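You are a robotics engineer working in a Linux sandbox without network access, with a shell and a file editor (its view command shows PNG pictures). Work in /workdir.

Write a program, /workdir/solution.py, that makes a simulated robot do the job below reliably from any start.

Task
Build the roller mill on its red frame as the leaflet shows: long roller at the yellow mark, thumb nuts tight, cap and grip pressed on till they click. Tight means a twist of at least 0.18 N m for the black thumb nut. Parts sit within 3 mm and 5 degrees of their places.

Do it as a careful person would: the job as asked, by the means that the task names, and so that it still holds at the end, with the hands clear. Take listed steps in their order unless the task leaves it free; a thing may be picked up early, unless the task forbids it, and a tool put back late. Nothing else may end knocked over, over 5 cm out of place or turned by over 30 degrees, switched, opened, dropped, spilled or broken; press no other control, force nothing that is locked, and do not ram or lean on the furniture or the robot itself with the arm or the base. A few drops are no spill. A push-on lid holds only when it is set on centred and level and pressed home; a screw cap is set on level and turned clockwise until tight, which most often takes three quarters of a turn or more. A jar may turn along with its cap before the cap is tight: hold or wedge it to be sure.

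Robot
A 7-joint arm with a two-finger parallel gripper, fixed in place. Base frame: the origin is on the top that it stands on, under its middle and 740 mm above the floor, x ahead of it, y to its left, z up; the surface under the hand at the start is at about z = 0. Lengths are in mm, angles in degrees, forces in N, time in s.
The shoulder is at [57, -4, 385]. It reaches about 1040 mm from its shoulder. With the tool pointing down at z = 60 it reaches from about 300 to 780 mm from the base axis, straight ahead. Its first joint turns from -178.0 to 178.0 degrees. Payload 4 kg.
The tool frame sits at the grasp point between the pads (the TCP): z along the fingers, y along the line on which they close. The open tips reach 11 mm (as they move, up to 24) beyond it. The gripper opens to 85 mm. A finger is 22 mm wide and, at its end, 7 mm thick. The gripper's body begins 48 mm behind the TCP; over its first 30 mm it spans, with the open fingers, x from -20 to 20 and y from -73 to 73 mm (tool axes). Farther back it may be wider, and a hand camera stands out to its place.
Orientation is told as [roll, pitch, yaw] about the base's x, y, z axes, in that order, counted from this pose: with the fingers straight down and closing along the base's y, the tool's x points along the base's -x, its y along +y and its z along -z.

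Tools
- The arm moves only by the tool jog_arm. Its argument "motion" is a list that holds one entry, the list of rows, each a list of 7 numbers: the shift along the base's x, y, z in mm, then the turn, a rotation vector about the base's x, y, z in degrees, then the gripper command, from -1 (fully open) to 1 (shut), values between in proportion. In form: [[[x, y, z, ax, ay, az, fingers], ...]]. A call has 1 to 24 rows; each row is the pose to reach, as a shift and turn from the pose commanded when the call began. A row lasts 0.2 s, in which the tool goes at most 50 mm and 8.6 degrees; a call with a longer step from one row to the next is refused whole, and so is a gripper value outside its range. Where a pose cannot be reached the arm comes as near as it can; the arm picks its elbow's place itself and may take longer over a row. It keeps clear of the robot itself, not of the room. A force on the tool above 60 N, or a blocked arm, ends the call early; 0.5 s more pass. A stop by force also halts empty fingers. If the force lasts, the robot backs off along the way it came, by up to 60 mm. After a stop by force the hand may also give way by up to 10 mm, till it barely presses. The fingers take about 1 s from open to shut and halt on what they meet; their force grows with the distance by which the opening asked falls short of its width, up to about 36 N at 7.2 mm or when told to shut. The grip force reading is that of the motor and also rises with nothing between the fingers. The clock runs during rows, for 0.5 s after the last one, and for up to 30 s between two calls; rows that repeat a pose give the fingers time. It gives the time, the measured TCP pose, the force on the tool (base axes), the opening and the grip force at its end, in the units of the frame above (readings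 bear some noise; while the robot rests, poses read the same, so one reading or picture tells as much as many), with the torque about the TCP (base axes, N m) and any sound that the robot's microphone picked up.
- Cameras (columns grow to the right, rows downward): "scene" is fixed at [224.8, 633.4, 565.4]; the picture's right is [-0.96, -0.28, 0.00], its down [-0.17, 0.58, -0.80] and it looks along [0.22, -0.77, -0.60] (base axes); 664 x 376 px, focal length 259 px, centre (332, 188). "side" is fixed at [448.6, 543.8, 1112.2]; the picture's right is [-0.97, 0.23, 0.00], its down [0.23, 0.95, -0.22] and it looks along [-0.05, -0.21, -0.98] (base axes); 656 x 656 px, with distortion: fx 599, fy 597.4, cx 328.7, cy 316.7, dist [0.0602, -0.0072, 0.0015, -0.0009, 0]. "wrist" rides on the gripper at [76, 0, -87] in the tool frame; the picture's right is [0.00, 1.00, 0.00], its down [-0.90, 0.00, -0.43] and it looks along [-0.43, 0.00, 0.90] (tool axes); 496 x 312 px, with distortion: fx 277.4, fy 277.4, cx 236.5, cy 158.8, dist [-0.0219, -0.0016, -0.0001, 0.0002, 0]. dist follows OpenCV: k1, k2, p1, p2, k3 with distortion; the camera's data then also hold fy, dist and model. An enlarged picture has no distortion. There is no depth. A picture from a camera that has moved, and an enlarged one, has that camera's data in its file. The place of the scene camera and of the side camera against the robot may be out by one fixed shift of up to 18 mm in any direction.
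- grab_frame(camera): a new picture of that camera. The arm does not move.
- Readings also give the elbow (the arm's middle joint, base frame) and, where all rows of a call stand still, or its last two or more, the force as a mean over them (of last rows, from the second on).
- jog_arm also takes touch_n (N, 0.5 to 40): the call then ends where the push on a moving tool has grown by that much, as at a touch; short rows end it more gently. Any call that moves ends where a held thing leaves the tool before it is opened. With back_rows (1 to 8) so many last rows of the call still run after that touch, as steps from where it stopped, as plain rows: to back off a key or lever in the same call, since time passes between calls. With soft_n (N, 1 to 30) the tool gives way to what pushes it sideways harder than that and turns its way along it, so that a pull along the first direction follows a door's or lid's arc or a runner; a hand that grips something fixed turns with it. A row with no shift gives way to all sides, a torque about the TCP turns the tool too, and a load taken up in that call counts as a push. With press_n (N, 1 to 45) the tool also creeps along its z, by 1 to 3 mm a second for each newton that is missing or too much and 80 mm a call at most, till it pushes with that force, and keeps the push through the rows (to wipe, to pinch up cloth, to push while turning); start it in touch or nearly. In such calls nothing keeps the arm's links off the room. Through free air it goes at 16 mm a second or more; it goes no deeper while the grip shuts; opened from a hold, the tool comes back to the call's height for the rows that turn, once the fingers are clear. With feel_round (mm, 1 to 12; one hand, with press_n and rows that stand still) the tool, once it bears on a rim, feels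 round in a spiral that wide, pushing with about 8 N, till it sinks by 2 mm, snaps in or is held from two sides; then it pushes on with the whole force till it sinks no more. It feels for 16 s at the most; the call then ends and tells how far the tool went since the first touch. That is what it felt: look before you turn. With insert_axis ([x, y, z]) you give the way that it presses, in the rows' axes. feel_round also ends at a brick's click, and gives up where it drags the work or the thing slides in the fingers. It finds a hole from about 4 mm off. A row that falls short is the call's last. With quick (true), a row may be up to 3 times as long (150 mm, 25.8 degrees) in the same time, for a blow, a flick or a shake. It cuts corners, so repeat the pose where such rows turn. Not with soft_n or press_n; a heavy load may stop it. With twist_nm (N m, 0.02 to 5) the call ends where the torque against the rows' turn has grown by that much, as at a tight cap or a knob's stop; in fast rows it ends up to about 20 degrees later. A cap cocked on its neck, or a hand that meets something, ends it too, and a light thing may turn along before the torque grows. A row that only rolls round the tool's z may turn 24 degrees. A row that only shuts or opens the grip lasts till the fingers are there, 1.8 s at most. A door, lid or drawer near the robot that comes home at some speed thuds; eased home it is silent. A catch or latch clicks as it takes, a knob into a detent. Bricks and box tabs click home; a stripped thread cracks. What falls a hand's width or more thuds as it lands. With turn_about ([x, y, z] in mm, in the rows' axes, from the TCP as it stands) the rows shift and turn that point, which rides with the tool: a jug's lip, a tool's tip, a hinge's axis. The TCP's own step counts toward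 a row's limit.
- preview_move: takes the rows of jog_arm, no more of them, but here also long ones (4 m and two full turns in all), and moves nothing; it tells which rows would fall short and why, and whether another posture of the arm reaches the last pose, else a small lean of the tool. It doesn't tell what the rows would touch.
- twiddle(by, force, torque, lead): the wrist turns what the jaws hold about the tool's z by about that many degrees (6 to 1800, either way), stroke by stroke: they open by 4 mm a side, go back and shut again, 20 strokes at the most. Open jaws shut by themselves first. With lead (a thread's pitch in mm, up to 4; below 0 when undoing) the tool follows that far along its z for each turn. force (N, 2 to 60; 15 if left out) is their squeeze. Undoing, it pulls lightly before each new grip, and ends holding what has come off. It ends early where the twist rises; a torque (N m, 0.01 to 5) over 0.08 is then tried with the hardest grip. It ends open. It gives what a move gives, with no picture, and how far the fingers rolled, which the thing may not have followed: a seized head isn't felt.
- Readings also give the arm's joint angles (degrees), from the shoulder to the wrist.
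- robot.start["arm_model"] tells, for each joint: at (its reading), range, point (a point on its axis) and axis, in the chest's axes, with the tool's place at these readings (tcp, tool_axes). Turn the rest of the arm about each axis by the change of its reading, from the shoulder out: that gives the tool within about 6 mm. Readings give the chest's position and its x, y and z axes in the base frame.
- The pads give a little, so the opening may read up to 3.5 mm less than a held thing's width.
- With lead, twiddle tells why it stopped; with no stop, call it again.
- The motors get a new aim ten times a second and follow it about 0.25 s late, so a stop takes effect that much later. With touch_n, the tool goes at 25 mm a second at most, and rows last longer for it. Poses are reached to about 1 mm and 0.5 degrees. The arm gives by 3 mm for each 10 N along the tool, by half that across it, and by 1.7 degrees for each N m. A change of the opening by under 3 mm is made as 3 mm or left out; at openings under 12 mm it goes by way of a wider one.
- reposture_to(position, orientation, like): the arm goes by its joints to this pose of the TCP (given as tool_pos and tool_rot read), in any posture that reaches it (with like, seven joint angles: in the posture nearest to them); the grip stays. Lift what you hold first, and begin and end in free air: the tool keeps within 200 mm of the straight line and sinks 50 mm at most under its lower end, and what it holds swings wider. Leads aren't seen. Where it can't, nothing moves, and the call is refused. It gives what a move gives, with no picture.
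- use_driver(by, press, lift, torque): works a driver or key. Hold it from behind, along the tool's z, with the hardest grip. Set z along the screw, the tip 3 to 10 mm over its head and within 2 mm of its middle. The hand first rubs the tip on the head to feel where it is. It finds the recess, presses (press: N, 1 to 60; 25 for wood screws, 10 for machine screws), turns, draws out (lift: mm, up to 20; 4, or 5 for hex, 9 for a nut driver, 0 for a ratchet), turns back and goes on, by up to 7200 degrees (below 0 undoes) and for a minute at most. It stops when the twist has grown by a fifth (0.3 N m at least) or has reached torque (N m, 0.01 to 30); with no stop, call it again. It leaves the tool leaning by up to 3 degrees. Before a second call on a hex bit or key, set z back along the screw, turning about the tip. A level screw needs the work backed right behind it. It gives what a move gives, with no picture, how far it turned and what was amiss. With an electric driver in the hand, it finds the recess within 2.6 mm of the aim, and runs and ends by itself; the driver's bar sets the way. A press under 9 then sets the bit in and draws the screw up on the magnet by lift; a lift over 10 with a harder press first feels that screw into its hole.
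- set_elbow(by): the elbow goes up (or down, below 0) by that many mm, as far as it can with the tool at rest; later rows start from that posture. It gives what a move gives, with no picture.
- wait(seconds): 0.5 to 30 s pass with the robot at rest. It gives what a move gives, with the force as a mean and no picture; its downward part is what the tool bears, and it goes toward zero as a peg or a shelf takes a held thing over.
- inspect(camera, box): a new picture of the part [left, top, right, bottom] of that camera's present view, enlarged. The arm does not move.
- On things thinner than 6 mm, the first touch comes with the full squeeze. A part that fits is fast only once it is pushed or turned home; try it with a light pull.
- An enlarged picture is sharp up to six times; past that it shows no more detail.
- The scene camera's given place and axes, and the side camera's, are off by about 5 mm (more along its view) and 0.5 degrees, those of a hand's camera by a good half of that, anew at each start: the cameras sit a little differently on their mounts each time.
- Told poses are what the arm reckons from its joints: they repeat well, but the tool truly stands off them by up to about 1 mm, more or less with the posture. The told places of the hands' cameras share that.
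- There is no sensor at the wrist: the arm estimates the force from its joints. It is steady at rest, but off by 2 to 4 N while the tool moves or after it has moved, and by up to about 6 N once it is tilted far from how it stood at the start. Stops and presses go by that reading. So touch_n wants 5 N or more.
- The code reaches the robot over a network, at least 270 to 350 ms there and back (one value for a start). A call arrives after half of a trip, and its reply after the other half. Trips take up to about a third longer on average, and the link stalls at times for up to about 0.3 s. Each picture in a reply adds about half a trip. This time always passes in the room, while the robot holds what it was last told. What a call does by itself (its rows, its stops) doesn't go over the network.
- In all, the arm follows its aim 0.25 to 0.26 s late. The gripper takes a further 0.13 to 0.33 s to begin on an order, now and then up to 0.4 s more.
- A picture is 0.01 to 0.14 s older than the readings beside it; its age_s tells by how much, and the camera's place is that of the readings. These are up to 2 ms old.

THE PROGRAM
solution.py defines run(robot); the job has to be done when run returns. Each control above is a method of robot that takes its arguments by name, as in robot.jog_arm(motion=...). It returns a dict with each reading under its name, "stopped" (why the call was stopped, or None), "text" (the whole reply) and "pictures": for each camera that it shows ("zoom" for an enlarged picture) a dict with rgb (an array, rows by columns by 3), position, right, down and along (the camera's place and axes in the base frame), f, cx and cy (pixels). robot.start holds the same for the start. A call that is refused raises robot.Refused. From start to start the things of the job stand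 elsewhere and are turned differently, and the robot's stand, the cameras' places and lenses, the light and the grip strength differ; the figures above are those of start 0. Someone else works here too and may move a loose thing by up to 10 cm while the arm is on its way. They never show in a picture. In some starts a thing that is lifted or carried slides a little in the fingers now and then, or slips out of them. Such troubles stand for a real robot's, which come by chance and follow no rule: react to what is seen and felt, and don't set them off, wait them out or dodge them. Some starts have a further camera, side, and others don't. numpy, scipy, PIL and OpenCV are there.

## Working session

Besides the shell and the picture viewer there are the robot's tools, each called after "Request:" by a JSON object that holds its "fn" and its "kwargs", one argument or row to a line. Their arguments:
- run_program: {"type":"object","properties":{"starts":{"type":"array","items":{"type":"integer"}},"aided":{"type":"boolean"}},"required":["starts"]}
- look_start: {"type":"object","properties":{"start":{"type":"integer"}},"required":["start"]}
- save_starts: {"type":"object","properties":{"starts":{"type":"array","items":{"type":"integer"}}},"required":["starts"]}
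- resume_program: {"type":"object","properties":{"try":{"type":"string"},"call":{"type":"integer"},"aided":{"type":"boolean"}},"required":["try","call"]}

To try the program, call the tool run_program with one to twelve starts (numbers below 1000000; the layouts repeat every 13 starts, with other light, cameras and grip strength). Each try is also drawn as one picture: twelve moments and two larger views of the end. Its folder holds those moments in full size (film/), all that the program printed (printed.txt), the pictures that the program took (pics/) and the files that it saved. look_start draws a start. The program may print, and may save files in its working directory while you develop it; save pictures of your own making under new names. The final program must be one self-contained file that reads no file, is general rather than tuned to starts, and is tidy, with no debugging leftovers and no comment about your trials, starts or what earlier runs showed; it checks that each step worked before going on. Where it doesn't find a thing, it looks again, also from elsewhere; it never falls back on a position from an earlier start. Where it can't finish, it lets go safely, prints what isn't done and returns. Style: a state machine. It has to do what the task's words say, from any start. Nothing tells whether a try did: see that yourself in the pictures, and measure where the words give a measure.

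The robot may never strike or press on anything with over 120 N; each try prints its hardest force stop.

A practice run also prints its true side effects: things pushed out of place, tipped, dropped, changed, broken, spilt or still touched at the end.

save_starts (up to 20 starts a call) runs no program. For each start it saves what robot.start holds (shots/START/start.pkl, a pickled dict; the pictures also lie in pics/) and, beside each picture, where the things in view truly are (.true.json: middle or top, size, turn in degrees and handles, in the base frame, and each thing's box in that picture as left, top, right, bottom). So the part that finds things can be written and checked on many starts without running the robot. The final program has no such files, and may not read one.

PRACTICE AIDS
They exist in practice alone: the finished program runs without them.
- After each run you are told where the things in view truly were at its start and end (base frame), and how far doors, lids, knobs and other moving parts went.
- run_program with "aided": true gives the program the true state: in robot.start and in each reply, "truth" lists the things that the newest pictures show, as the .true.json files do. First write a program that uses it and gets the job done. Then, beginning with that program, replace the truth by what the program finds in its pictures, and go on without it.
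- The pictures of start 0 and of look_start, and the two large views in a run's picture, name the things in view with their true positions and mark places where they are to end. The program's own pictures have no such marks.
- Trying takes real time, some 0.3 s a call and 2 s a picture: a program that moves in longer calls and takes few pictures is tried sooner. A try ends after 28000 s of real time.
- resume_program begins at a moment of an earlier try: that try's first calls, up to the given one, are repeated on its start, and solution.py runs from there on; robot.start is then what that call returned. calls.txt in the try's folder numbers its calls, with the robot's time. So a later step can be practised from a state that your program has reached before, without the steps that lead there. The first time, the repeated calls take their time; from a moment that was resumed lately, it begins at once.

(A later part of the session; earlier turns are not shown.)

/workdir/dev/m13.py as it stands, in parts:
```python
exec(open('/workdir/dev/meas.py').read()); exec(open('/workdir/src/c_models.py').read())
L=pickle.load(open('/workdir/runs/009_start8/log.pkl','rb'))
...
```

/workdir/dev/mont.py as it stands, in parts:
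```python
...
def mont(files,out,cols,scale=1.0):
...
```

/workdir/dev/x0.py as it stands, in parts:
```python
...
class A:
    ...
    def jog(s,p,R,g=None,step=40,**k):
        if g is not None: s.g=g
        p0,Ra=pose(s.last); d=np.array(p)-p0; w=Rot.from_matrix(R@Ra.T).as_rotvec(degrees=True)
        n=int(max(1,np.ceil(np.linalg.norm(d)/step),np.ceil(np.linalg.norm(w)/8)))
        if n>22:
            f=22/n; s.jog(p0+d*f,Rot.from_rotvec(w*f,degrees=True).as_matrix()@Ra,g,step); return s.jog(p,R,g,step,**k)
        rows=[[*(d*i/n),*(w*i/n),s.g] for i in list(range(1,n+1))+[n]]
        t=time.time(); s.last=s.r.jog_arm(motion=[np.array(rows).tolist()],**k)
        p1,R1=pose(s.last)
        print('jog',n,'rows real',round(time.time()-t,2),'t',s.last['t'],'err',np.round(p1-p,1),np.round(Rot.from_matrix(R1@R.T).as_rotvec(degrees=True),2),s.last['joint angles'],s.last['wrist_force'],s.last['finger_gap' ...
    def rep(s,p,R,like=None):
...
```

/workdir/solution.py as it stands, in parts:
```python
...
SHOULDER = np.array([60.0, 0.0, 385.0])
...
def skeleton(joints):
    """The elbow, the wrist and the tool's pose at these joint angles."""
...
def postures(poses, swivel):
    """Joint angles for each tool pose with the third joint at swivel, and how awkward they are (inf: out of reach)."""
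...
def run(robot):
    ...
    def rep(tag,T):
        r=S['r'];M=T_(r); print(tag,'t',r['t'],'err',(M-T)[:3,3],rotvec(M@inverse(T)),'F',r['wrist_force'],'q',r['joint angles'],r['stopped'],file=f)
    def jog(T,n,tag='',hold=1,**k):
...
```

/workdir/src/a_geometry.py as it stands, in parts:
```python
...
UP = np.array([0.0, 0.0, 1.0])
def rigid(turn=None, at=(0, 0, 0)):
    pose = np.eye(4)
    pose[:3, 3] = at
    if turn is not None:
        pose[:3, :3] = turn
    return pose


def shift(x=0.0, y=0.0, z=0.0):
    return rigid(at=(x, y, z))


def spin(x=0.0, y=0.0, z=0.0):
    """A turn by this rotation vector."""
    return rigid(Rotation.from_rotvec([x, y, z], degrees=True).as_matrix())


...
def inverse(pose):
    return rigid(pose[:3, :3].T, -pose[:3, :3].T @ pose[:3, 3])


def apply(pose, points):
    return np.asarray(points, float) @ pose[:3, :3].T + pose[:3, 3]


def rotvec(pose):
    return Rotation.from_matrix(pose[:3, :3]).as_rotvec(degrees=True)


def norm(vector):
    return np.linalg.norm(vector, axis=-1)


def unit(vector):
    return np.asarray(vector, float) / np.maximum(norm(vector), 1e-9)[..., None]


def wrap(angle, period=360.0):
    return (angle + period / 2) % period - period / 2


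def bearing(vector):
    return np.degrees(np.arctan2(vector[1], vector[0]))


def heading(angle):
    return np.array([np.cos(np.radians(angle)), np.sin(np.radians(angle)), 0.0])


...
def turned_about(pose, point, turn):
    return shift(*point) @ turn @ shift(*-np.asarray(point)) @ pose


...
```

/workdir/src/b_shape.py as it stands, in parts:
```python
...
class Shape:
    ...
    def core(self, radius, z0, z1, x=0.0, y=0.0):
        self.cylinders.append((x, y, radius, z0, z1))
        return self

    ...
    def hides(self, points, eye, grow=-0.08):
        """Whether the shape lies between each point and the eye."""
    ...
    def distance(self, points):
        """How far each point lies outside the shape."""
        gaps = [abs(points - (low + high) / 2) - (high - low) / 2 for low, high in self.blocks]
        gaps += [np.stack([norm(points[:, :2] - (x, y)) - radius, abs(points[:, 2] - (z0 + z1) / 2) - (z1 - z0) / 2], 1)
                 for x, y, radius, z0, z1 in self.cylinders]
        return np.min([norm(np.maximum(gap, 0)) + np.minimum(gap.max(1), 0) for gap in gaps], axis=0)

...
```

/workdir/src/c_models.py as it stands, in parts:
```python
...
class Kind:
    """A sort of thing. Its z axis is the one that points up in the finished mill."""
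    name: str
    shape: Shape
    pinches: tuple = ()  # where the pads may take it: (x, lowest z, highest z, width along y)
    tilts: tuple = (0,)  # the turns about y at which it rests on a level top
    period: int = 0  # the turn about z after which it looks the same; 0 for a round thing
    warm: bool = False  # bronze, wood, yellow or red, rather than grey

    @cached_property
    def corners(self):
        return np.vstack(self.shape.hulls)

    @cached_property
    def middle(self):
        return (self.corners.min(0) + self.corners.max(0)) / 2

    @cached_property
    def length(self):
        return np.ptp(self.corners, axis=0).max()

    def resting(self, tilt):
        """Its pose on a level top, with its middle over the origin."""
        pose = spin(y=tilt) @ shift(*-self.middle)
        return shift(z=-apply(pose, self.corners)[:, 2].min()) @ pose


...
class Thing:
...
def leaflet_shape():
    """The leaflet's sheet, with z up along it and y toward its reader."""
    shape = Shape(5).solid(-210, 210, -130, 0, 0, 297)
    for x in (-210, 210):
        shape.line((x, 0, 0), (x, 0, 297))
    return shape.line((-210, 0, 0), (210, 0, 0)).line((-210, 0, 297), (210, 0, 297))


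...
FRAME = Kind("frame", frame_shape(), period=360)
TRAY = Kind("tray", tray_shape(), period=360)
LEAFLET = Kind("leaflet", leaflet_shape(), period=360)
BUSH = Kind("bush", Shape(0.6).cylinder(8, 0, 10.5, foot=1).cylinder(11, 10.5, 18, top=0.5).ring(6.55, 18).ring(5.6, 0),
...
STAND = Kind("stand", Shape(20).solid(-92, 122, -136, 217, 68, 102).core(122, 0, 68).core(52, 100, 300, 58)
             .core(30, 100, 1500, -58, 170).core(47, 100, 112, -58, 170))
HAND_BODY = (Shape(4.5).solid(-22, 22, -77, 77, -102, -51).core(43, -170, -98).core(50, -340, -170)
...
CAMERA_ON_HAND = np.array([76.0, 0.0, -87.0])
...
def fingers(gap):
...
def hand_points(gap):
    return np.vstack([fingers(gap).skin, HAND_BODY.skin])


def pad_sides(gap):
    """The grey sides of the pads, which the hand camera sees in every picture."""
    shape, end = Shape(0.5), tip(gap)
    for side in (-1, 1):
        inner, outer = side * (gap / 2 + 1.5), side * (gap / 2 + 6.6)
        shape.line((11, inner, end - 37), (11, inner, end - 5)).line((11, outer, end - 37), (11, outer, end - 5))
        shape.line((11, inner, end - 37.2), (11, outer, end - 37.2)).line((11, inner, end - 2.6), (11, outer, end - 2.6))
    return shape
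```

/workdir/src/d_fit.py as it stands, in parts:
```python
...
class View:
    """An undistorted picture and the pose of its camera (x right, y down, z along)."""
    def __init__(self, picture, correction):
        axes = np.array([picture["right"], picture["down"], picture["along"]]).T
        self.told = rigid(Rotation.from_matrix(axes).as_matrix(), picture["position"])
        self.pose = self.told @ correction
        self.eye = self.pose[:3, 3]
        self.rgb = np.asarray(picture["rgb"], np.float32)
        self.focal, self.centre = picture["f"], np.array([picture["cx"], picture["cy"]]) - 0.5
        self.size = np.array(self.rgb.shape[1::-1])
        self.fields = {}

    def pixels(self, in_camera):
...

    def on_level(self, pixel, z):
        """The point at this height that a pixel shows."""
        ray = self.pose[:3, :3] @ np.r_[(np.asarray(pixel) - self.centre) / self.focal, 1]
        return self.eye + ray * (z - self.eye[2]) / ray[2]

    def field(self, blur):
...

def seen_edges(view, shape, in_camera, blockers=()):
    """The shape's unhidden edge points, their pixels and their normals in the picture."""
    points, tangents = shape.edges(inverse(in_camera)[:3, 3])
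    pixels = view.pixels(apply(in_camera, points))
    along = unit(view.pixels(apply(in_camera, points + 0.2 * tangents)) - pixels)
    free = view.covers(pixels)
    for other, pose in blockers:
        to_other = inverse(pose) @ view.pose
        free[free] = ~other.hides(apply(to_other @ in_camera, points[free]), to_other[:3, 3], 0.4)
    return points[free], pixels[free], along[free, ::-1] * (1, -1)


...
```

View /workdir/start0/pics/000_side.png

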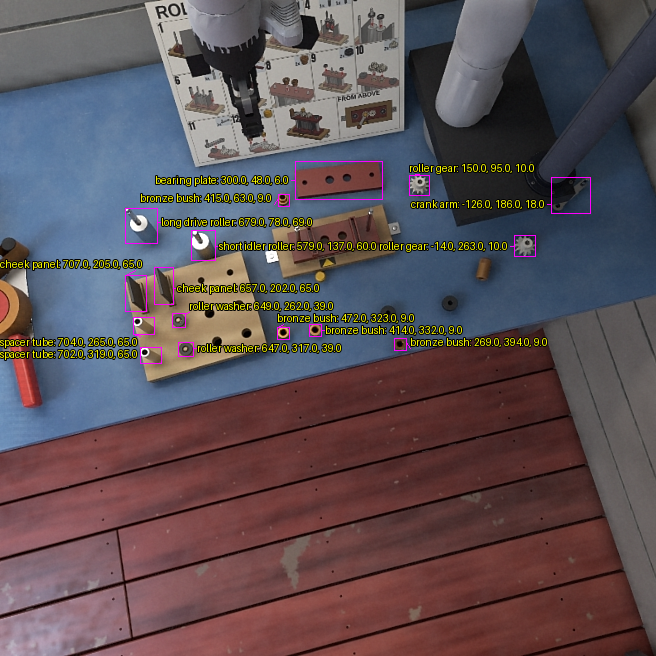

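View /workdir/start0/pics/000_scene.png

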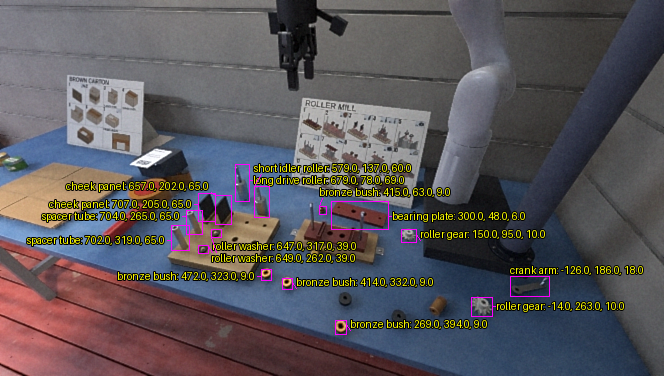

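```bash
cd /workdir; cat dev/mont.py; cat > dev/lay.py <<'E'
import pickle,json,glob,sys,cv2,numpy as np
sys.path.insert(0,'dev')
from mont import mont
ims=[]
for s in range(13):
    st=pickle.load(open(f'shots/{s}/start.pkl','rb'))
    print(s,list(st['pictures']),st['tool_pos'],st['tool_rot'],st['joint angles'])
    im=st['pictures']['scene']['rgb'][...,::-1].copy()
    cv2.putText(im,str(s),(5,30),0,1,(0,255,255),2); ims.append(im)
mont(ims[:6],'view/a.png',2,1.2); mont(ims[6:],'view/b.png',2,1.2)
E
python dev/lay.py
```

```text
import sys,cv2,numpy as np
def mont(files,out,cols,scale=1.0):
    ims=[cv2.imread(f) if isinstance(f,str) else f for f in files]
    ims=[cv2.resize(i,None,fx=scale,fy=scale,interpolation=cv2.INTER_AREA if scale<1 else cv2.INTER_CUBIC) for i in ims]
    h=max(i.shape[0] for i in ims);w=max(i.shape[1] for i in ims)
    rows=(len(ims)+cols-1)//cols
    M=np.zeros((rows*h,cols*w,3),np.uint8)
    for k,i in enumerate(ims):
        M[k//cols*h:k//cols*h+i.shape[0],k%cols*w:k%cols*w+i.shape[1]]=i
        if isinstance(files[k],str): cv2.putText(M,files[k][-28:],(k%cols*w+3,k//cols*h+12),0,0.4,(0,255,255),1)
    cv2.imwrite(out,M)
if __name__=='__main__':
    mont(sys.argv[4:],sys.argv[1],int(sys.argv[2]),float(sys.argv[3]))
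0 ['scene', 'wrist', 'side'] [441.1, 92.4, 403.2] [0.0, 0.0, 0.0] [-34.4, 27.3, -72.4, 91.6, 26.2, 80.6, 139.5]
1 ['scene', 'wrist', 'side'] [485.9, 154.3, 313.2] [0.0, -0.1, 0.0] [-8.2, 31.0, -43.2, 92.0, 22.7, 66.0, 139.7]
2 ['scene', 'wrist', 'side'] [228.2, 393.5, 317.1] [0.0, 0.0, 0.0] [62.9, 21.4, -5.1, 97.3, 2.1, 61.4, 111.3]
3 ['scene', 'wrist', 'side'] [541.7, -43.0, 379.2] [0.0, 0.0, 0.0] [24.2, 30.0, 49.0, 80.3, -22.5, 79.8, -155.1]
4 ['scene', 'wrist', 'side'] [466.6, 279.2, 353.0] [0.1, -0.1, -0.1] [25.4, 28.3, -14.4, 80.1, 7.1, 72.4, 139.7]
5 ['scene', 'wrist', 'side'] [430.4, 162.1, 374.1] [0.0, 0.0, 0.0] [-7.0, 19.8, -41.5, 94.0, 13.7, 71.5, 142.8]
6 ['scene', 'wrist', 'side'] [192.3, 417.6, 393.6] [0.0, 0.0, -0.1] [69.0, 18.8, -4.5, 86.2, 1.5, 75.1, 106.2]
7 ['scene', 'wrist', 'side'] [447.5, 102.6, 360.1] [0.0, 0.1, 0.0] [-15.9, 20.2, -41.5, 96.3, 14.1, 69.0, 151.1]
8 ['scene', 'wrist', 'side'] [547.8, -27.4, 399.0] [-0.1, -0.1, -0.1] [25.7, 30.0, 49.6, 76.6, -22.5, 83.3, -157.6]
9 ['scene', 'wrist', 'side'] [450.0, 95.0, 380.7] [0.0, 0.0, 0.0] [-19.6, 19.9, -45.2, 93.5, 14.6, 72.7, 151.7]
10 ['scene', 'wrist', 'side'] [187.1, 420.1, 370.2] [0.1, 0.0, 0.0] [69.3, 19.8, -5.2, 89.1, 1.8, 71.1, 105.2]
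11 ['scene', 'wrist', 'side'] [338.4, 311.4, 393.4] [0.0, 0.0, -0.1] [45.5, 16.1, -3.4, 89.9, 1.0, 74.0, 131.0]
12 ['scene', 'wrist', 'side'] [167.2, 428.3, 385.0] [0.0, -0.1, 0.0] [73.5, 19.4, -3.2, 86.7, 1.2, 73.8, 103.1]
```

View /workdir/view/a.png

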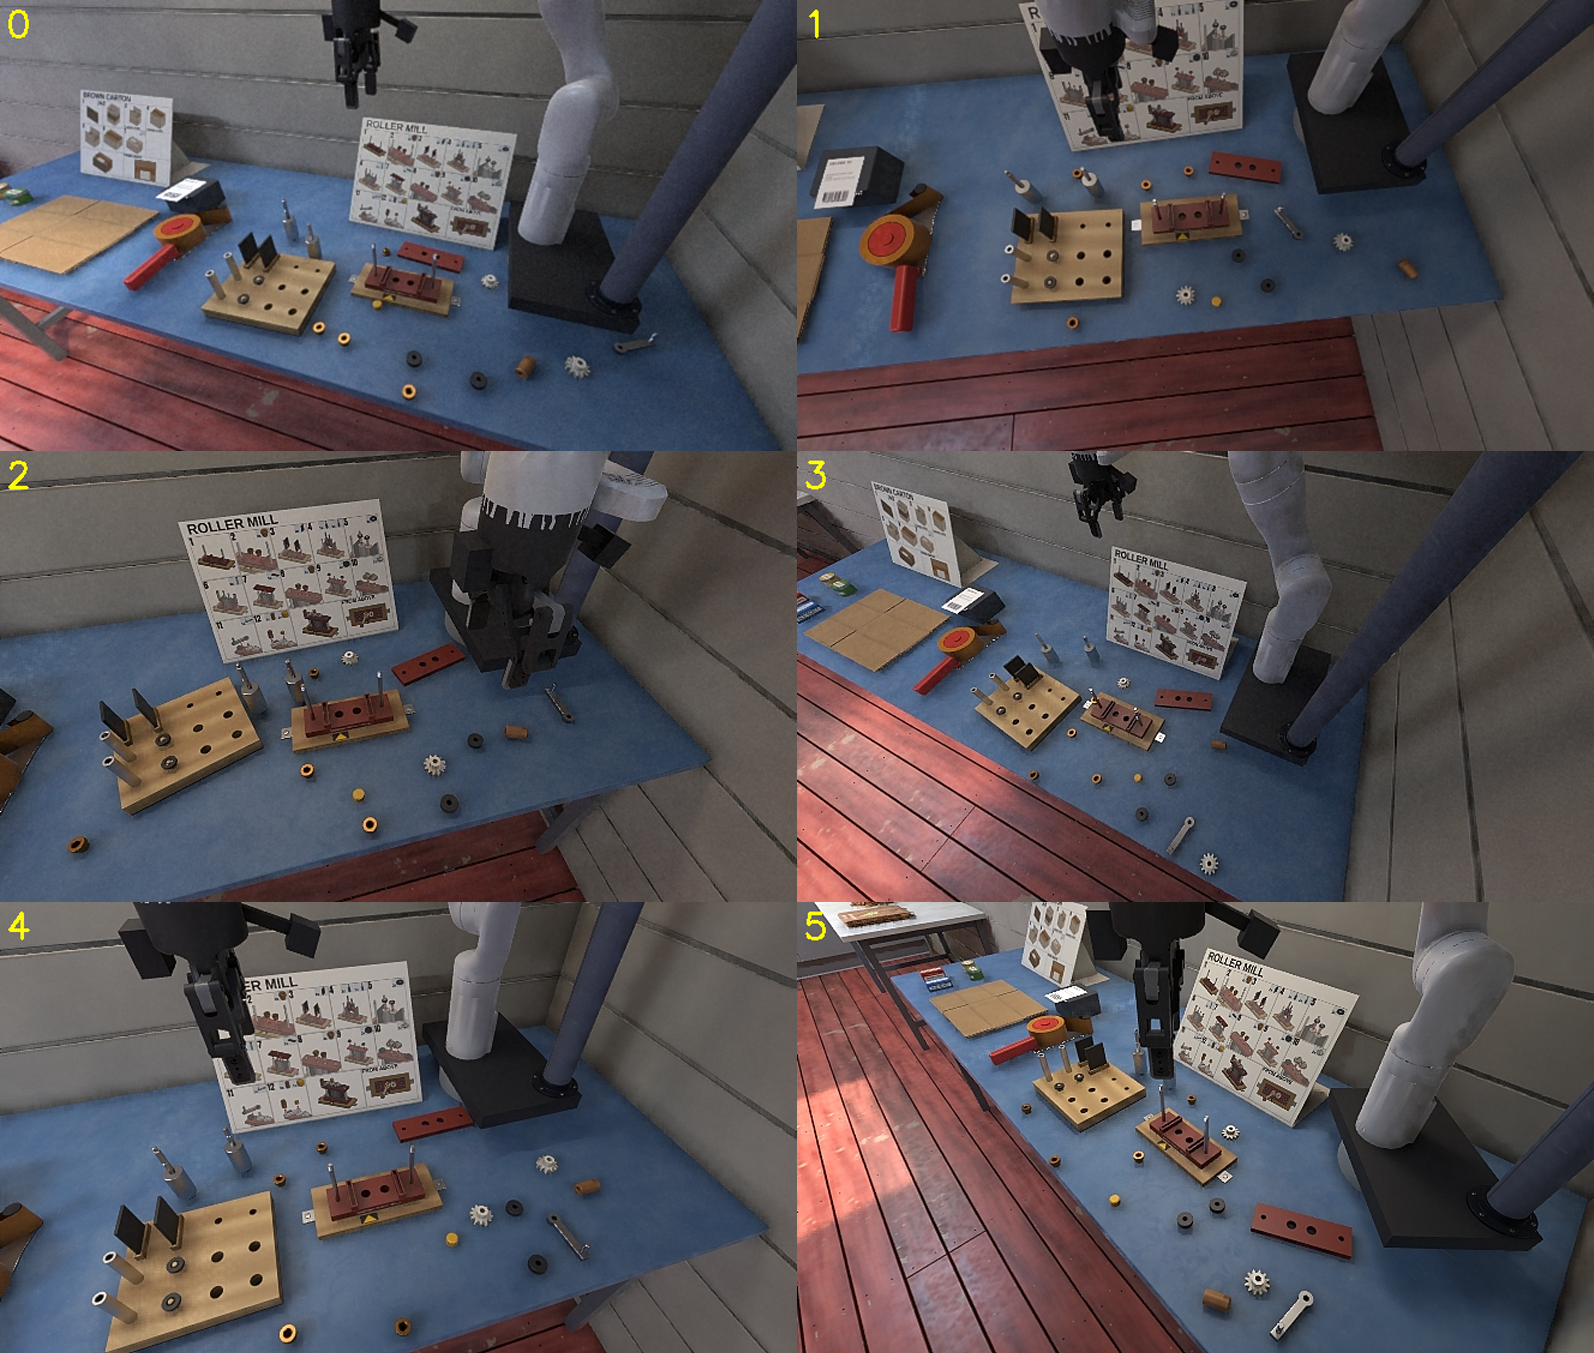

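View /workdir/view/b.png

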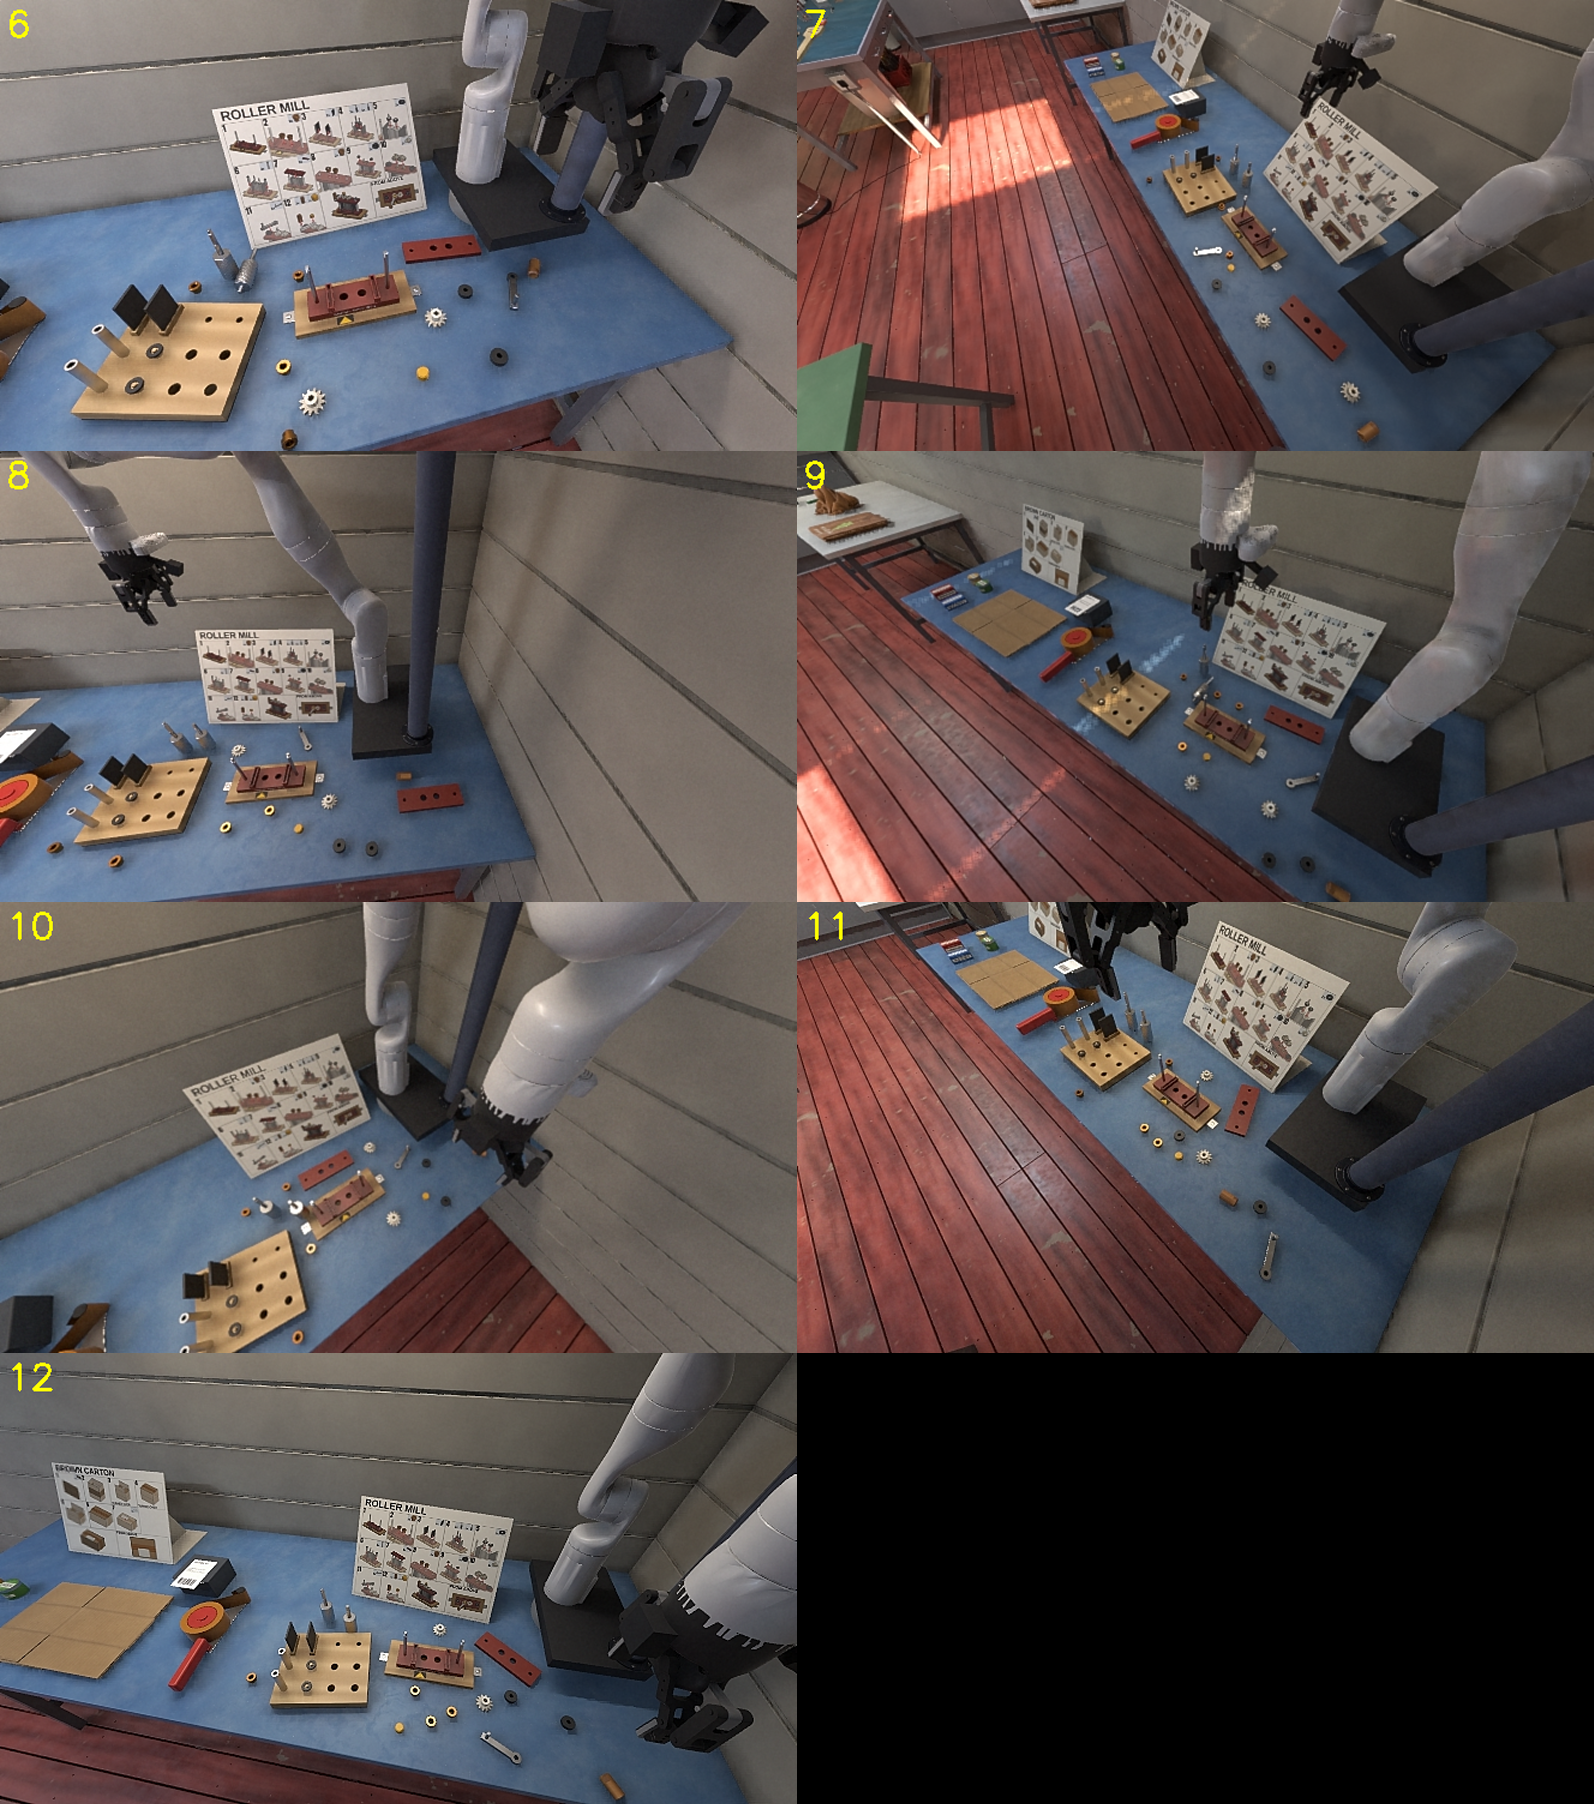

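```bash
cd /workdir; python - <<'E'
import re
p='src/c_models.py'; s=open(p).read()
s=s.replace("""        inner, outer = side * (gap / 2 + 1.5), side * (gap / 2 + 6.6)
        shape.line((11, inner, end - 37), (11, inner, end - 5)).line((11, outer, end - 37), (11, outer, end - 5))
        shape.line((11, inner, end - 37.2), (11, outer, end - 37.2)).line((11, inner, end - 2.6), (11, outer, end - 2.6))
""","""        inner, outer = side * (gap / 2 + 1.85), side * (gap / 2 + 7.0)
        for y in (inner, outer):
            shape.line((11, y, end - 36), (11, y, end - 5))
        for z in (end - 36.95, end - 2.6):
            shape.line((11, inner, z), (11, outer, z))
""")
s=s.replace('''    warm: bool = False  # bronze, wood, yellow or red, rather than grey
''','''    warm: bool = False  # bronze, wood, yellow or red, rather than grey
    berth: float = 0.0  # the room that the hand always leaves it
''')
s=s.replace('leaflet_shape(), period=360)','leaflet_shape(), period=360, berth=6)')
s=s.replace(""".core(47, 100, 112, -58, 170))""",""".core(47, 100, 112, -58, 170), berth=4)""")
s=s.replace('''    @cached_property
    def middle(self):
        return (self.corners.min(0) + self.corners.max(0)) / 2

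    @cached_property
    def length(self):
        return np.ptp(self.corners, axis=0).max()
''','''    @cached_property
    def middle(self):
        return (self.corners.min(0) + self.corners.max(0)) / 2

    @cached_property
    def size(self):
        return np.ptp(self.corners, axis=0)
''')
open(p,'w').write(s)
E
cat > src/f_world.py <<'E'
# ---------------------------------------------------------------- what is known of the room

FREE_AIR = 18.0  # the room that hand and load keep on their long ways
LINK_RADIUS = 62.0


class World:
    """The things found so far, and the table as far as it has been seen."""

    def __init__(self):
        self.things = [Thing(STAND, np.eye(4), loose=False)]
        self.table = np.zeros((0, 3))
        self.walls = np.zeros((0, 4))
        self.unknown_below = 300.0

    def all(self, kind):
        return [thing for thing in self.things if thing.kind is kind]

    def one(self, kind):
        return next(iter(self.all(kind)), None)

    def blockers(self, *skip):
        return [(thing.kind.shape, thing.pose) for thing in self.things if thing not in skip]

    def add_table(self, points):
        """Widens the known table. Behind the frame and at both ends, what lies beyond it counts as wall."""
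        points = np.vstack([self.table, points])
        self.table = points[cv2.convexHull(points[:, :2].astype(np.float32), returnPoints=False).ravel()]
        frame = self.one(FRAME)
        if frame:
            along, front = frame.pose[:3, 0] * (1, 1, 0), frame.pose[:3, 1] * (1, 1, 0)
            self.walls = np.array([[*way, -(self.table @ way).min()] for way in (front, along, -along)])

    def inside_table(self, points):
        """How far each point lies within the table's outline."""
        outline = self.table[:, :2].astype(np.float32)
        return np.array([cv2.pointPolygonTest(outline, (float(x), float(y)), True) for x, y, _ in points])

    def level(self, point):
        """The height of the table, the tray or the frame's board under this point."""
        for thing in self.all(FRAME) + self.all(TRAY):
            tops = [high[2] for low, high in thing.kind.shape.blocks[:2]
                    if np.all(abs(apply(inverse(thing.pose), point)[:2] - (low + high)[:2] / 2) < (high - low)[:2] / 2)]
            if tops:
                return thing.pose[2, 3] + max(tops)
        return 0.0

    def clearance(self, points, skip=(), wary=0.0, enough=FREE_AIR):
        """How far the points stay from everything; wary adds to the berth of what is not firmly placed."""
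        low, high = points.min(0), points.max(0)
        least = min(enough, low[2] - self.unknown_below)
        if len(self.walls):
            least = min(least, (points @ self.walls[:, :3].T + self.walls[:, 3]).min() - 15)
        for thing in self.things:
            kind = thing.kind
            berth = kind.berth + (1.5 if thing.loose else 0) + (wary if thing.loose or kind.berth else 0)
            if thing in skip or norm(thing.middle - np.clip(thing.middle, low, high)) > norm(kind.size) / 2 + least + berth:
                continue
            local = apply(inverse(thing.pose), points)
            near = np.all(abs(local - kind.middle) < kind.size / 2 + max(least + berth, 0), axis=1)
            if near.any():
                least = min(least, kind.shape.distance(local[near]).min() - berth)
        return least

    def links_clear(self, joints):
        elbow, wrist, tool = skeleton(joints)
        ends = (SHOULDER, elbow), (elbow, wrist), (wrist, apply(tool, (0, 0, -220)))
        points = np.vstack([np.linspace(a, b, 9)[2:] for a, b in ends])
        return self.clearance(points, enough=LINK_RADIUS) >= LINK_RADIUS

    def posture(self, *poses):
        """The easiest joint angles for the first pose with which the arm also reaches the others, or None."""
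        for swivel in (0, -30, 30, -60, 60, -90, 90):
            joints, strain = postures(np.array(poses), swivel)
            if np.isfinite(strain).all() and np.ptp(joints, axis=0).max() < 70 and all(map(self.links_clear, joints)):
                return joints[0]
        return None


def easiness(poses):
    """For each tool pose, the least strain with which the arm reaches it."""
    return np.min([postures(poses, swivel)[1] for swivel in (0, -30, 30, -60, 60, -90, 90)], axis=0)


E
cat > src/g_arm.py <<'E'
# ---------------------------------------------------------------- the arm

DOWN = np.diag([-1.0, 1.0, -1.0])
WIDE_OPEN = 85.0


class Trouble(Exception):
    """Something did not go as planned; the state machine takes stock and goes on."""


def hand_turn(yaw, lean=0.0):
    """The tool pointing down, leant about the line on which the fingers close; above 0 the camera sinks."""
    return spin(z=yaw) @ spin(y=-lean) @ rigid(DOWN)


class Arm:
    def __init__(self, robot, world):
        self.robot, self.world = robot, world
        self.load = None  # the held thing
        self.hold = None  # its pose in the tool's frame
        self.heard_click = False
        self.read(robot.start)
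        self.aim, self.opening = self.pose, self.gap

    def read(self, reply):
        turn = Rotation.from_euler("xyz", reply["tool_rot"], degrees=True).as_matrix()
        self.pose = rigid(turn @ DOWN, reply["tool_pos"])
        self.joints, self.force = np.array(reply["joint angles"]), np.array(reply["wrist_force"])
        self.gap, self.text = reply["finger_gap"], reply["text"]
        self.heard_click |= "click" in self.text
        note("   read", reply["t"], self.pose[:3, 3], "F", self.force, "gap", self.gap, reply["stopped"] or "", extra(self.text))  #D
        if self.load:
            self.load.pose = self.pose @ self.hold
        return reply["stopped"]

    def jog(self, rows, **options):
        fingers_at = float(np.clip(1 - 2 * self.opening / WIDE_OPEN, -1, 1))
        return self.read(self.robot.jog_arm(motion=[[[*map(float, row), fingers_at] for row in rows]], **options))

    def line(self, goal, pace=25.0, **options):
        """Moves straight, by pace mm a row; tells whether it got there."""
        while True:
            start = self.aim
            move = np.r_[goal[:3, 3] - start[:3, 3], rotvec(goal @ inverse(start))]
            count = int(max(norm(move[:3]) / pace, norm(move[3:]) / min(6, pace))) + 1
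            rows = np.outer(np.arange(1, min(count, 24) + 1) / count, move)
            stopped = self.jog(rows, **options)
            self.aim = shift(*rows[-1, :3]) @ turned_about(start, start[:3, 3], spin(*rows[-1, 3:]))
            if stopped or norm((self.pose - self.aim)[:3, 3]) > 5 or norm(rotvec(self.pose @ inverse(self.aim))) > 3:
                self.aim = self.pose
                return False
            if count <= 24:
                return True

    def go(self, goal, pace=25.0, **options):
        if not self.line(goal, pace, **options):
            raise Trouble("the hand was stopped on its way")

    def grip(self, opening):
        self.opening = opening
        self.jog(np.zeros((4, 6)))

    def outline(self):
        """Points on the hand and its load, in the tool's frame."""
        points = hand_points(round(self.gap))
        return np.vstack([points, apply(self.hold, self.load.kind.shape.skin)]) if self.load else points

    def leg_clear(self, a, b, room):
        points = self.outline()[::2]
        between = np.linspace(a, b, int(norm((b - a) * (1, 1, 1, 1, 0.6, 0.6, 0.2)) / 2) + 3)[1:-1]
        return all(self.world.clearance(apply(skeleton(joints)[2], points), (self.load,)) >= room
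                   and self.world.links_clear(joints) for joints in between)

    def routes(self, pose, joints):
        """Ways to a posture, as lists of postures: direct, then over the top, then also by an easy posture."""
        yield [joints]
        ends = (self.pose, self.joints), (pose, joints)
        for by_easy, height in product((False, True), (130, 190, 250, 320, 400, 470)):
            raised = [postures((shift(z=height - end[2, 3]) @ end)[None], q[2]) for end, q in ends if end[2, 3] < height]
            if all(np.isfinite(strain[0]) for _, strain in raised):
                stops = [q[0] for q, _ in raised]
                if by_easy:
                    way = bearing(unit(self.pose[:2, 3]) + unit(pose[:2, 3]) + unit(self.world.table.mean(0)[:2]))
                    easy = postures((shift(*heading(way) * 470 + UP * height) @ hand_turn(way + 180))[None], 0)[0][0]
                    easy[6] = (self.joints[6] + joints[6]) / 2
                    stops.insert(int(self.pose[2, 3] < height), easy)
                yield stops + [joints]

    def travel(self, pose, joints=None):
        """Goes by the joints to a pose in free air, on a way that is clear of all known things."""
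        joints = self.world.posture(pose) if joints is None else joints
        if joints is None:
            raise Trouble("a place is out of reach")
        at_ends = [self.world.clearance(apply(end, self.outline()), (self.load,)) for end in (self.pose, pose)]
        room = min(at_ends) - 4
        for route in self.routes(pose, joints):
            legs = list(zip([self.joints] + route, route))
            if all(self.leg_clear(a, b, room) for a, b in legs):
                note("  travel", len(legs), "legs to", pose[:3, 3], joints, "room", room)  #D
                stops = [q for a, b in legs for q in np.linspace(a, b, int(abs(b - a)[:6].max() / 55) + 2)[1:]]
                for stop in stops[:-1]:
                    self.swing_to(skeleton(stop)[2], stop)
                return self.swing_to(pose, joints)
        raise Trouble("no clear way was found")

    def swing_to(self, pose, joints):
        angles = Rotation.from_matrix(pose[:3, :3] @ DOWN).as_euler("xyz", degrees=True)
        try:
            stopped = self.read(self.robot.reposture_to(position=pose[:3, 3].tolist(), orientation=angles.tolist(),
                                                        like=joints.tolist()))
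        except self.robot.Refused as refusal:
            raise Trouble(f"a move was refused: {refusal}") from None
        self.aim = self.pose if stopped else pose
        if stopped:
            raise Trouble("the arm was stopped on its way")


# ---------------------------------------------------------------- the hand camera


class Camera:
    def __init__(self, robot, arm):
        self.robot, self.arm = robot, arm
        self.correction = np.eye(4)  # from the told pose of the camera to its true one
        self.lens = View(robot.start["pictures"]["wrist"], self.correction)
        self.mount = inverse(arm.pose) @ self.lens.told

    def on_hand(self):
        return self.mount @ self.correction

    def look(self, points=None, margin=0.0):
        """A picture of all that the camera sees, or enlarged so that it just shows these points."""
        size = self.lens.size
        middle, zoom = size / 2, 1.0
        if points is not None:
            in_camera = apply(inverse(self.arm.pose @ self.on_hand()), np.atleast_2d(points))
            pixels = np.clip(self.lens.pixels(in_camera), 0, size)
            span = np.ptp(pixels, axis=0) + 2 * margin * self.lens.focal / max(in_camera[:, 2].min(), 60) + 1
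            middle, zoom = (pixels.min(0) + pixels.max(0)) / 2, np.clip((size / span).min(), 1, 5.95)
        half = size / zoom / 2
        middle = np.clip(middle, half, size - half)
        box = [int(round(edge)) for edge in (*(middle - half), *(middle + half))]
        view = View(self.robot.inspect(camera="wrist", box=box)["pictures"]["zoom"], self.correction)
        view.hand = [(fingers(round(self.arm.gap, 1)), self.arm.pose)]
        keep(view, self.arm)  #D
        return view

    def viewpoint(self, target, distance, slant=0.0, facing=None):
        """A pose and a posture from which the camera has the target in plain view, best at this slant and facing."""
        world = self.arm.world
        options = list(product(range(0, 360, 20), (-55, -40, -25, -12, 0, 15), (1.0, 1.15, 1.35)))
        poses, costs = [], []
        for yaw, lean, farther in options:
            pose = hand_turn(yaw, lean) @ shift(*-apply(self.mount, (0, -0.1 * distance, distance * farther)))
            poses.append(shift(*target) @ pose)
            costs.append(abs(abs(lean + 25) - slant) / 12 + 8 * (farther - 1) + (lean < -30)
                         + (0 if facing is None else abs(wrap(yaw - facing)) / 15))
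        poses = np.array(poses)
        costs = np.array(costs) + easiness(poses) + norm(rotvec_between(poses, self.arm.pose)) / 180
        around = np.asarray(target) + [(0, 0, 10), (25, 0, 10), (-25, 0, 10), (0, 25, 10), (0, -25, 10)]
        tall = [(thing.kind.shape, thing.pose) for thing in world.things if thing.kind.berth]
        for pose in poses[np.argsort(costs)[:np.isfinite(costs).sum()]]:
            if (not hidden(tall, around, apply(pose, CAMERA_ON_HAND)).any()
                    and world.clearance(apply(pose, self.arm.outline()), (self.arm.load,)) >= FREE_AIR):
                joints = world.posture(pose)
                if joints is not None:
                    return pose, joints
        return None

    def go_see(self, target, distance, slant=0.0, facing=None):
        """Takes the camera to a viewpoint; tells whether there was one."""
        place = self.viewpoint(target, distance, slant, facing)
        if place:
            self.arm.travel(*place)
        return bool(place)


E
python - <<'E'
p='/workdir/src/a_geometry.py'; s=open(p).read()
s=s.replace('''def norm(vector):''','''def rotvec_between(poses, pose):
    return Rotation.from_matrix(poses[:, :3, :3] @ pose[:3, :3].T).as_rotvec(degrees=True)


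def norm(vector):''')
open(p,'w').write(s)
p='/workdir/src/d_fit.py'; s=open(p).read()
s=s.replace('''        self.fields = {}
''','''        self.hand = []  # the fingers, where they are in the picture
        self.fields = {}
''')
s=s.replace('''    def on_level(self, pixel, z):
        """The point at this height that a pixel shows."""
        ray = self.pose[:3, :3] @ np.r_[(np.asarray(pixel) - self.centre) / self.focal, 1]
        return self.eye + ray * (z - self.eye[2]) / ray[2]
''','''    def on_level(self, pixels, z):
        """The points at this height that pixels show."""
        rays = (np.asarray(pixels) - self.centre) / self.focal @ self.pose[:3, :2].T + self.pose[:3, 2]
        return self.eye + rays * (z - self.eye[2]) / np.minimum(rays[..., 2:], -0.02)
''')
s=s.replace('''def seen_edges(''','''def hidden(blockers, points, eye, grow=0.4):
    """Whether any of the (shape, pose) pairs lies between each point and the eye."""
    covered = np.zeros(len(points), bool)
    for shape, pose in blockers:
        local, own_eye = apply(inverse(pose), points), apply(inverse(pose), eye)
        middle, radius = shape.ball
        rays = unit(local - own_eye)
        near = ~covered & (norm(np.cross(rays, middle - own_eye)) < radius + grow)
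        if near.any():
            covered[near] = shape.hides(local[near], own_eye, grow)
    return covered


def seen_edges(''')
s=s.replace('''    for other, pose in blockers:
        to_other = inverse(pose) @ view.pose
        free[free] = ~other.hides(apply(to_other @ in_camera, points[free]), to_other[:3, 3], 0.4)
''','''    free[free] = ~hidden([*blockers, *view.hand], apply(view.pose @ in_camera, points[free]), view.eye)
''')
open(p,'w').write(s)
p='/workdir/src/b_shape.py'; s=open(p).read()
s=s.replace('''    @cached_property
    def skin(self):''','''    @cached_property
    def ball(self):
        """The middle and the radius of a ball round the shape."""
        corners = np.vstack(self.hulls)
        middle = (corners.min(0) + corners.max(0)) / 2
        return middle, norm(corners - middle).max() + 1

    @cached_property
    def skin(self):''')
open(p,'w').write(s)
E
cat > dev/debug.py <<'E'
import pickle, time, re
np.set_printoptions(precision=2, suppress=True, linewidth=190)
_LOG = dict(file=None, views=[], t0=time.time())


def note(*a):
    if _LOG["file"] is None:
        _LOG["file"] = open("log.txt", "w")
    print(f"[{time.time() - _LOG['t0']:.0f}]", *[round(float(x), 2) if isinstance(x, (float, np.floating)) else x for x in a], file=_LOG["file"], flush=True)


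def extra(text):
    known = ("t:", "tool_", "wrist_force", "moment", "finger_gap", "grip_force", "joint angles", "elbow", "chest")
    return " | ".join(l for l in text.split("\n") if l.strip() and not l.strip().startswith(known))[:400]


def keep(view, arm):
    view.number = len(_LOG["views"])
    _LOG["views"].append(1)
    ok, png = cv2.imencode(".png", view.rgb.astype(np.uint8))
    state = [(t.kind.name, t.pose, t.loose) for t in arm.world.things]
    with open("views.pkl", "ab") as f:
        pickle.dump(dict(png=png, told=view.told, pose=view.pose, f=view.focal, c=view.centre, gap=arm.gap, hand=arm.pose, state=state,
                         load=arm.load.kind.name if arm.load else None, hold=arm.hold), f)


E
cat > build.sh <<'E'
#!/bin/bash
# build.sh [final | extra.py ...]
cd /workdir
if [ "$1" = final ]; then cat src/[a-z]_*.py | grep -v '#D$' > solution.py
else cat src/a_*.py dev/debug.py src/[b-z]_*.py "$@" > solution.py; fi
python -m py_compile solution.py && wc -l solution.py
E
chmod +x build.sh; python - <<'E'
import pickle
st=pickle.load(open('/workdir/shots/3/start.pkl','rb'))
for k,v in st['pictures'].items(): print(k,{a:(b if a!='rgb' else b.shape) for a,b in v.items()})
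print(st['text'][:900])
E
```

```text
scene {'position': array([ 55. , 489.1, 721.5]), 'right': array([-0.9084, -0.418 ,  0.    ]), 'down': array([-0.3459,  0.7516, -0.5616]), 'along': array([ 0.2348, -0.5102, -0.8274]), 'f': 230.2, 'cx': 332.0, 'cy': 188.0, 'age_s': 0.08, 'rgb': (376, 664, 3)}
wrist {'position': array([465. , -42.1, 465.8]), 'right': array([-4.0e-04,  1.0e+00,  1.7e-03]), 'down': array([ 9.027e-01, -3.000e-04,  4.303e-01]), 'along': array([ 0.4303,  0.0017, -0.9027]), 'f': 277.4, 'cx': 236.5, 'cy': 158.8, 'fy': 277.4, 'dist': array([-0.0219, -0.0016, -0.0001,  0.0002,  0.    ]), 'model': 'radial', 'age_s': 0.038, 'rgb': (312, 496, 3)}
side {'position': array([ 559. ,  573.9, 1075.4]), 'right': array([-0.8366,  0.5478,  0.    ]), 'down': array([ 0.5353,  0.8176, -0.212 ]), 'along': array([-0.1161, -0.1774, -0.9773]), 'f': 596.0, 'cx': 328.7, 'cy': 316.7, 'fy': 594.4, 'dist': array([ 0.0602, -0.0072,  0.0015, -0.0009,  0.    ]), 'model': 'radial', 'age_s': 0.088, 'rgb': (656, 656, 3)}
t: 0.0
tool_pos: [541.7, -43.0, 379.2]
tool_rot: [0.0, 0.0, 0.0]
wrist_force: [0.0, 0.0, 0.0]
moment: [0.0, 0.0, 0.0]
finger_gap: 85.3
grip_force: 0.0
joint angles: [24.2, 30.0, 49.0, 80.3, -22.5, 79.8, -155.1]
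elbow: [259.1, 80.8, 747.0]
chest position: [-0.1, -0.1, 384.8]
chest axes: [[1.0, 0.0, 0.0], [0.0, 1.0, 0.0], [0.0, 0.0, 1.0]]
```

```bash
cd /workdir; cat > dev/lib.py <<'E'
import os,sys,glob,pickle
os.environ.setdefault('OMP_NUM_THREADS','1')
sys.path.insert(0,'/workdir/dev')
from mont import mont
_fs=sorted(glob.glob('/workdir/src/[a-z]_*.py'))
import dataclasses
for _f in _fs[:1]+['/workdir/dev/debug.py']+_fs[1:]: exec(compile(open(_f).read(),_f,'exec'))
def note(*a):
    if os.environ.get('V'): print(*[round(float(x),2) if isinstance(x,(float,np.floating)) else x for x in a])
def keep(*a): pass
KINDS={k.name:k for k in list(globals().values()) if isinstance(k,Kind)}
def rundir(n): return sorted(glob.glob(f'/workdir/runs/{int(n):03d}_*'))[0]
def load(n):
    out=[]
    with open(rundir(n)+'/views.pkl','rb') as f:
        while True:
            try: d=pickle.load(f)
            except EOFError: break
            t=d['told']
            v=View(dict(rgb=cv2.imdecode(d['png'],1),right=t[:3,0],down=t[:3,1],along=t[:3,2],position=t[:3,3],f=d['f'],cx=d['c'][0]+.5,cy=d['c'][1]+.5),inverse(t)@d['pose'])
            v.hand=[(fingers(round(d['gap'],1)),d['hand'])]; v.d=d; v.number=len(out); out.append(v)
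    return out
def world_of(v):
    w=World(); w.things=[Thing(KINDS[n],p,l) for n,p,l in v.d['state']]; w.unknown_below=0; return w
def bgr(v): return np.clip(v.rgb,0,255).astype(np.uint8)[...,::-1].copy()
def draw(view,shape,T,sc=1,im=None,col=(0,255,0),blockers=()):
    if im is None: im=cv2.resize(bgr(view),None,fx=sc,fy=sc,interpolation=cv2.INTER_CUBIC)
    _,px,_=seen_edges(view,shape,inverse(view.pose)@T,blockers)
    for u,v in px: cv2.circle(im,(int(((u+.5)*sc-.5)*16),int(((v+.5)*sc-.5)*16)),6,col,-1,cv2.LINE_AA,4)
    return im
def label(im,t): cv2.putText(im,str(t),(3,14),0,0.5,(0,255,255),1); return im
E
cat > dev/s1.py <<'E'
exec(open('dev/lib.py').read())
ims=[]
for s in (0,2,5,7,9,10,13,14,16,22,1000,1001):
    st=pickle.load(open(f'shots/{s}/start.pkl','rb'))
    v=View(st['pictures']['wrist'],np.eye(4))
    sm=cv2.GaussianBlur(v.rgb,(0,0),.8)
    c=np.log((sm[...,2]+10)/(sm[...,0]+10))
    print(s,np.percentile(c[c>.35],[10,50,90]))
    ims+= [label(bgr(v),s),cv2.applyColorMap(np.clip((c+.3)/1.3*255,0,255).astype(np.uint8),cv2.COLORMAP_TURBO)]
mont(ims,'view/a.png',4,.8)
E
python dev/s1.py
```

```text
0 [0.37 0.46 0.52]
2 [0.36 0.38 0.43]
5 [0.36 0.4  0.45]
7 [0.37 0.41 0.46]
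9 [0.38 0.44 0.51]
10 [0.35 0.36 0.39]
13 [0.35 0.38 0.41]
14 [0.36 0.38 0.42]
16 [0.37 0.43 0.48]
22 [0.36 0.39 0.43]
1000 [0.36 0.38 0.41]
1001 [0.38 0.45 0.53]
```

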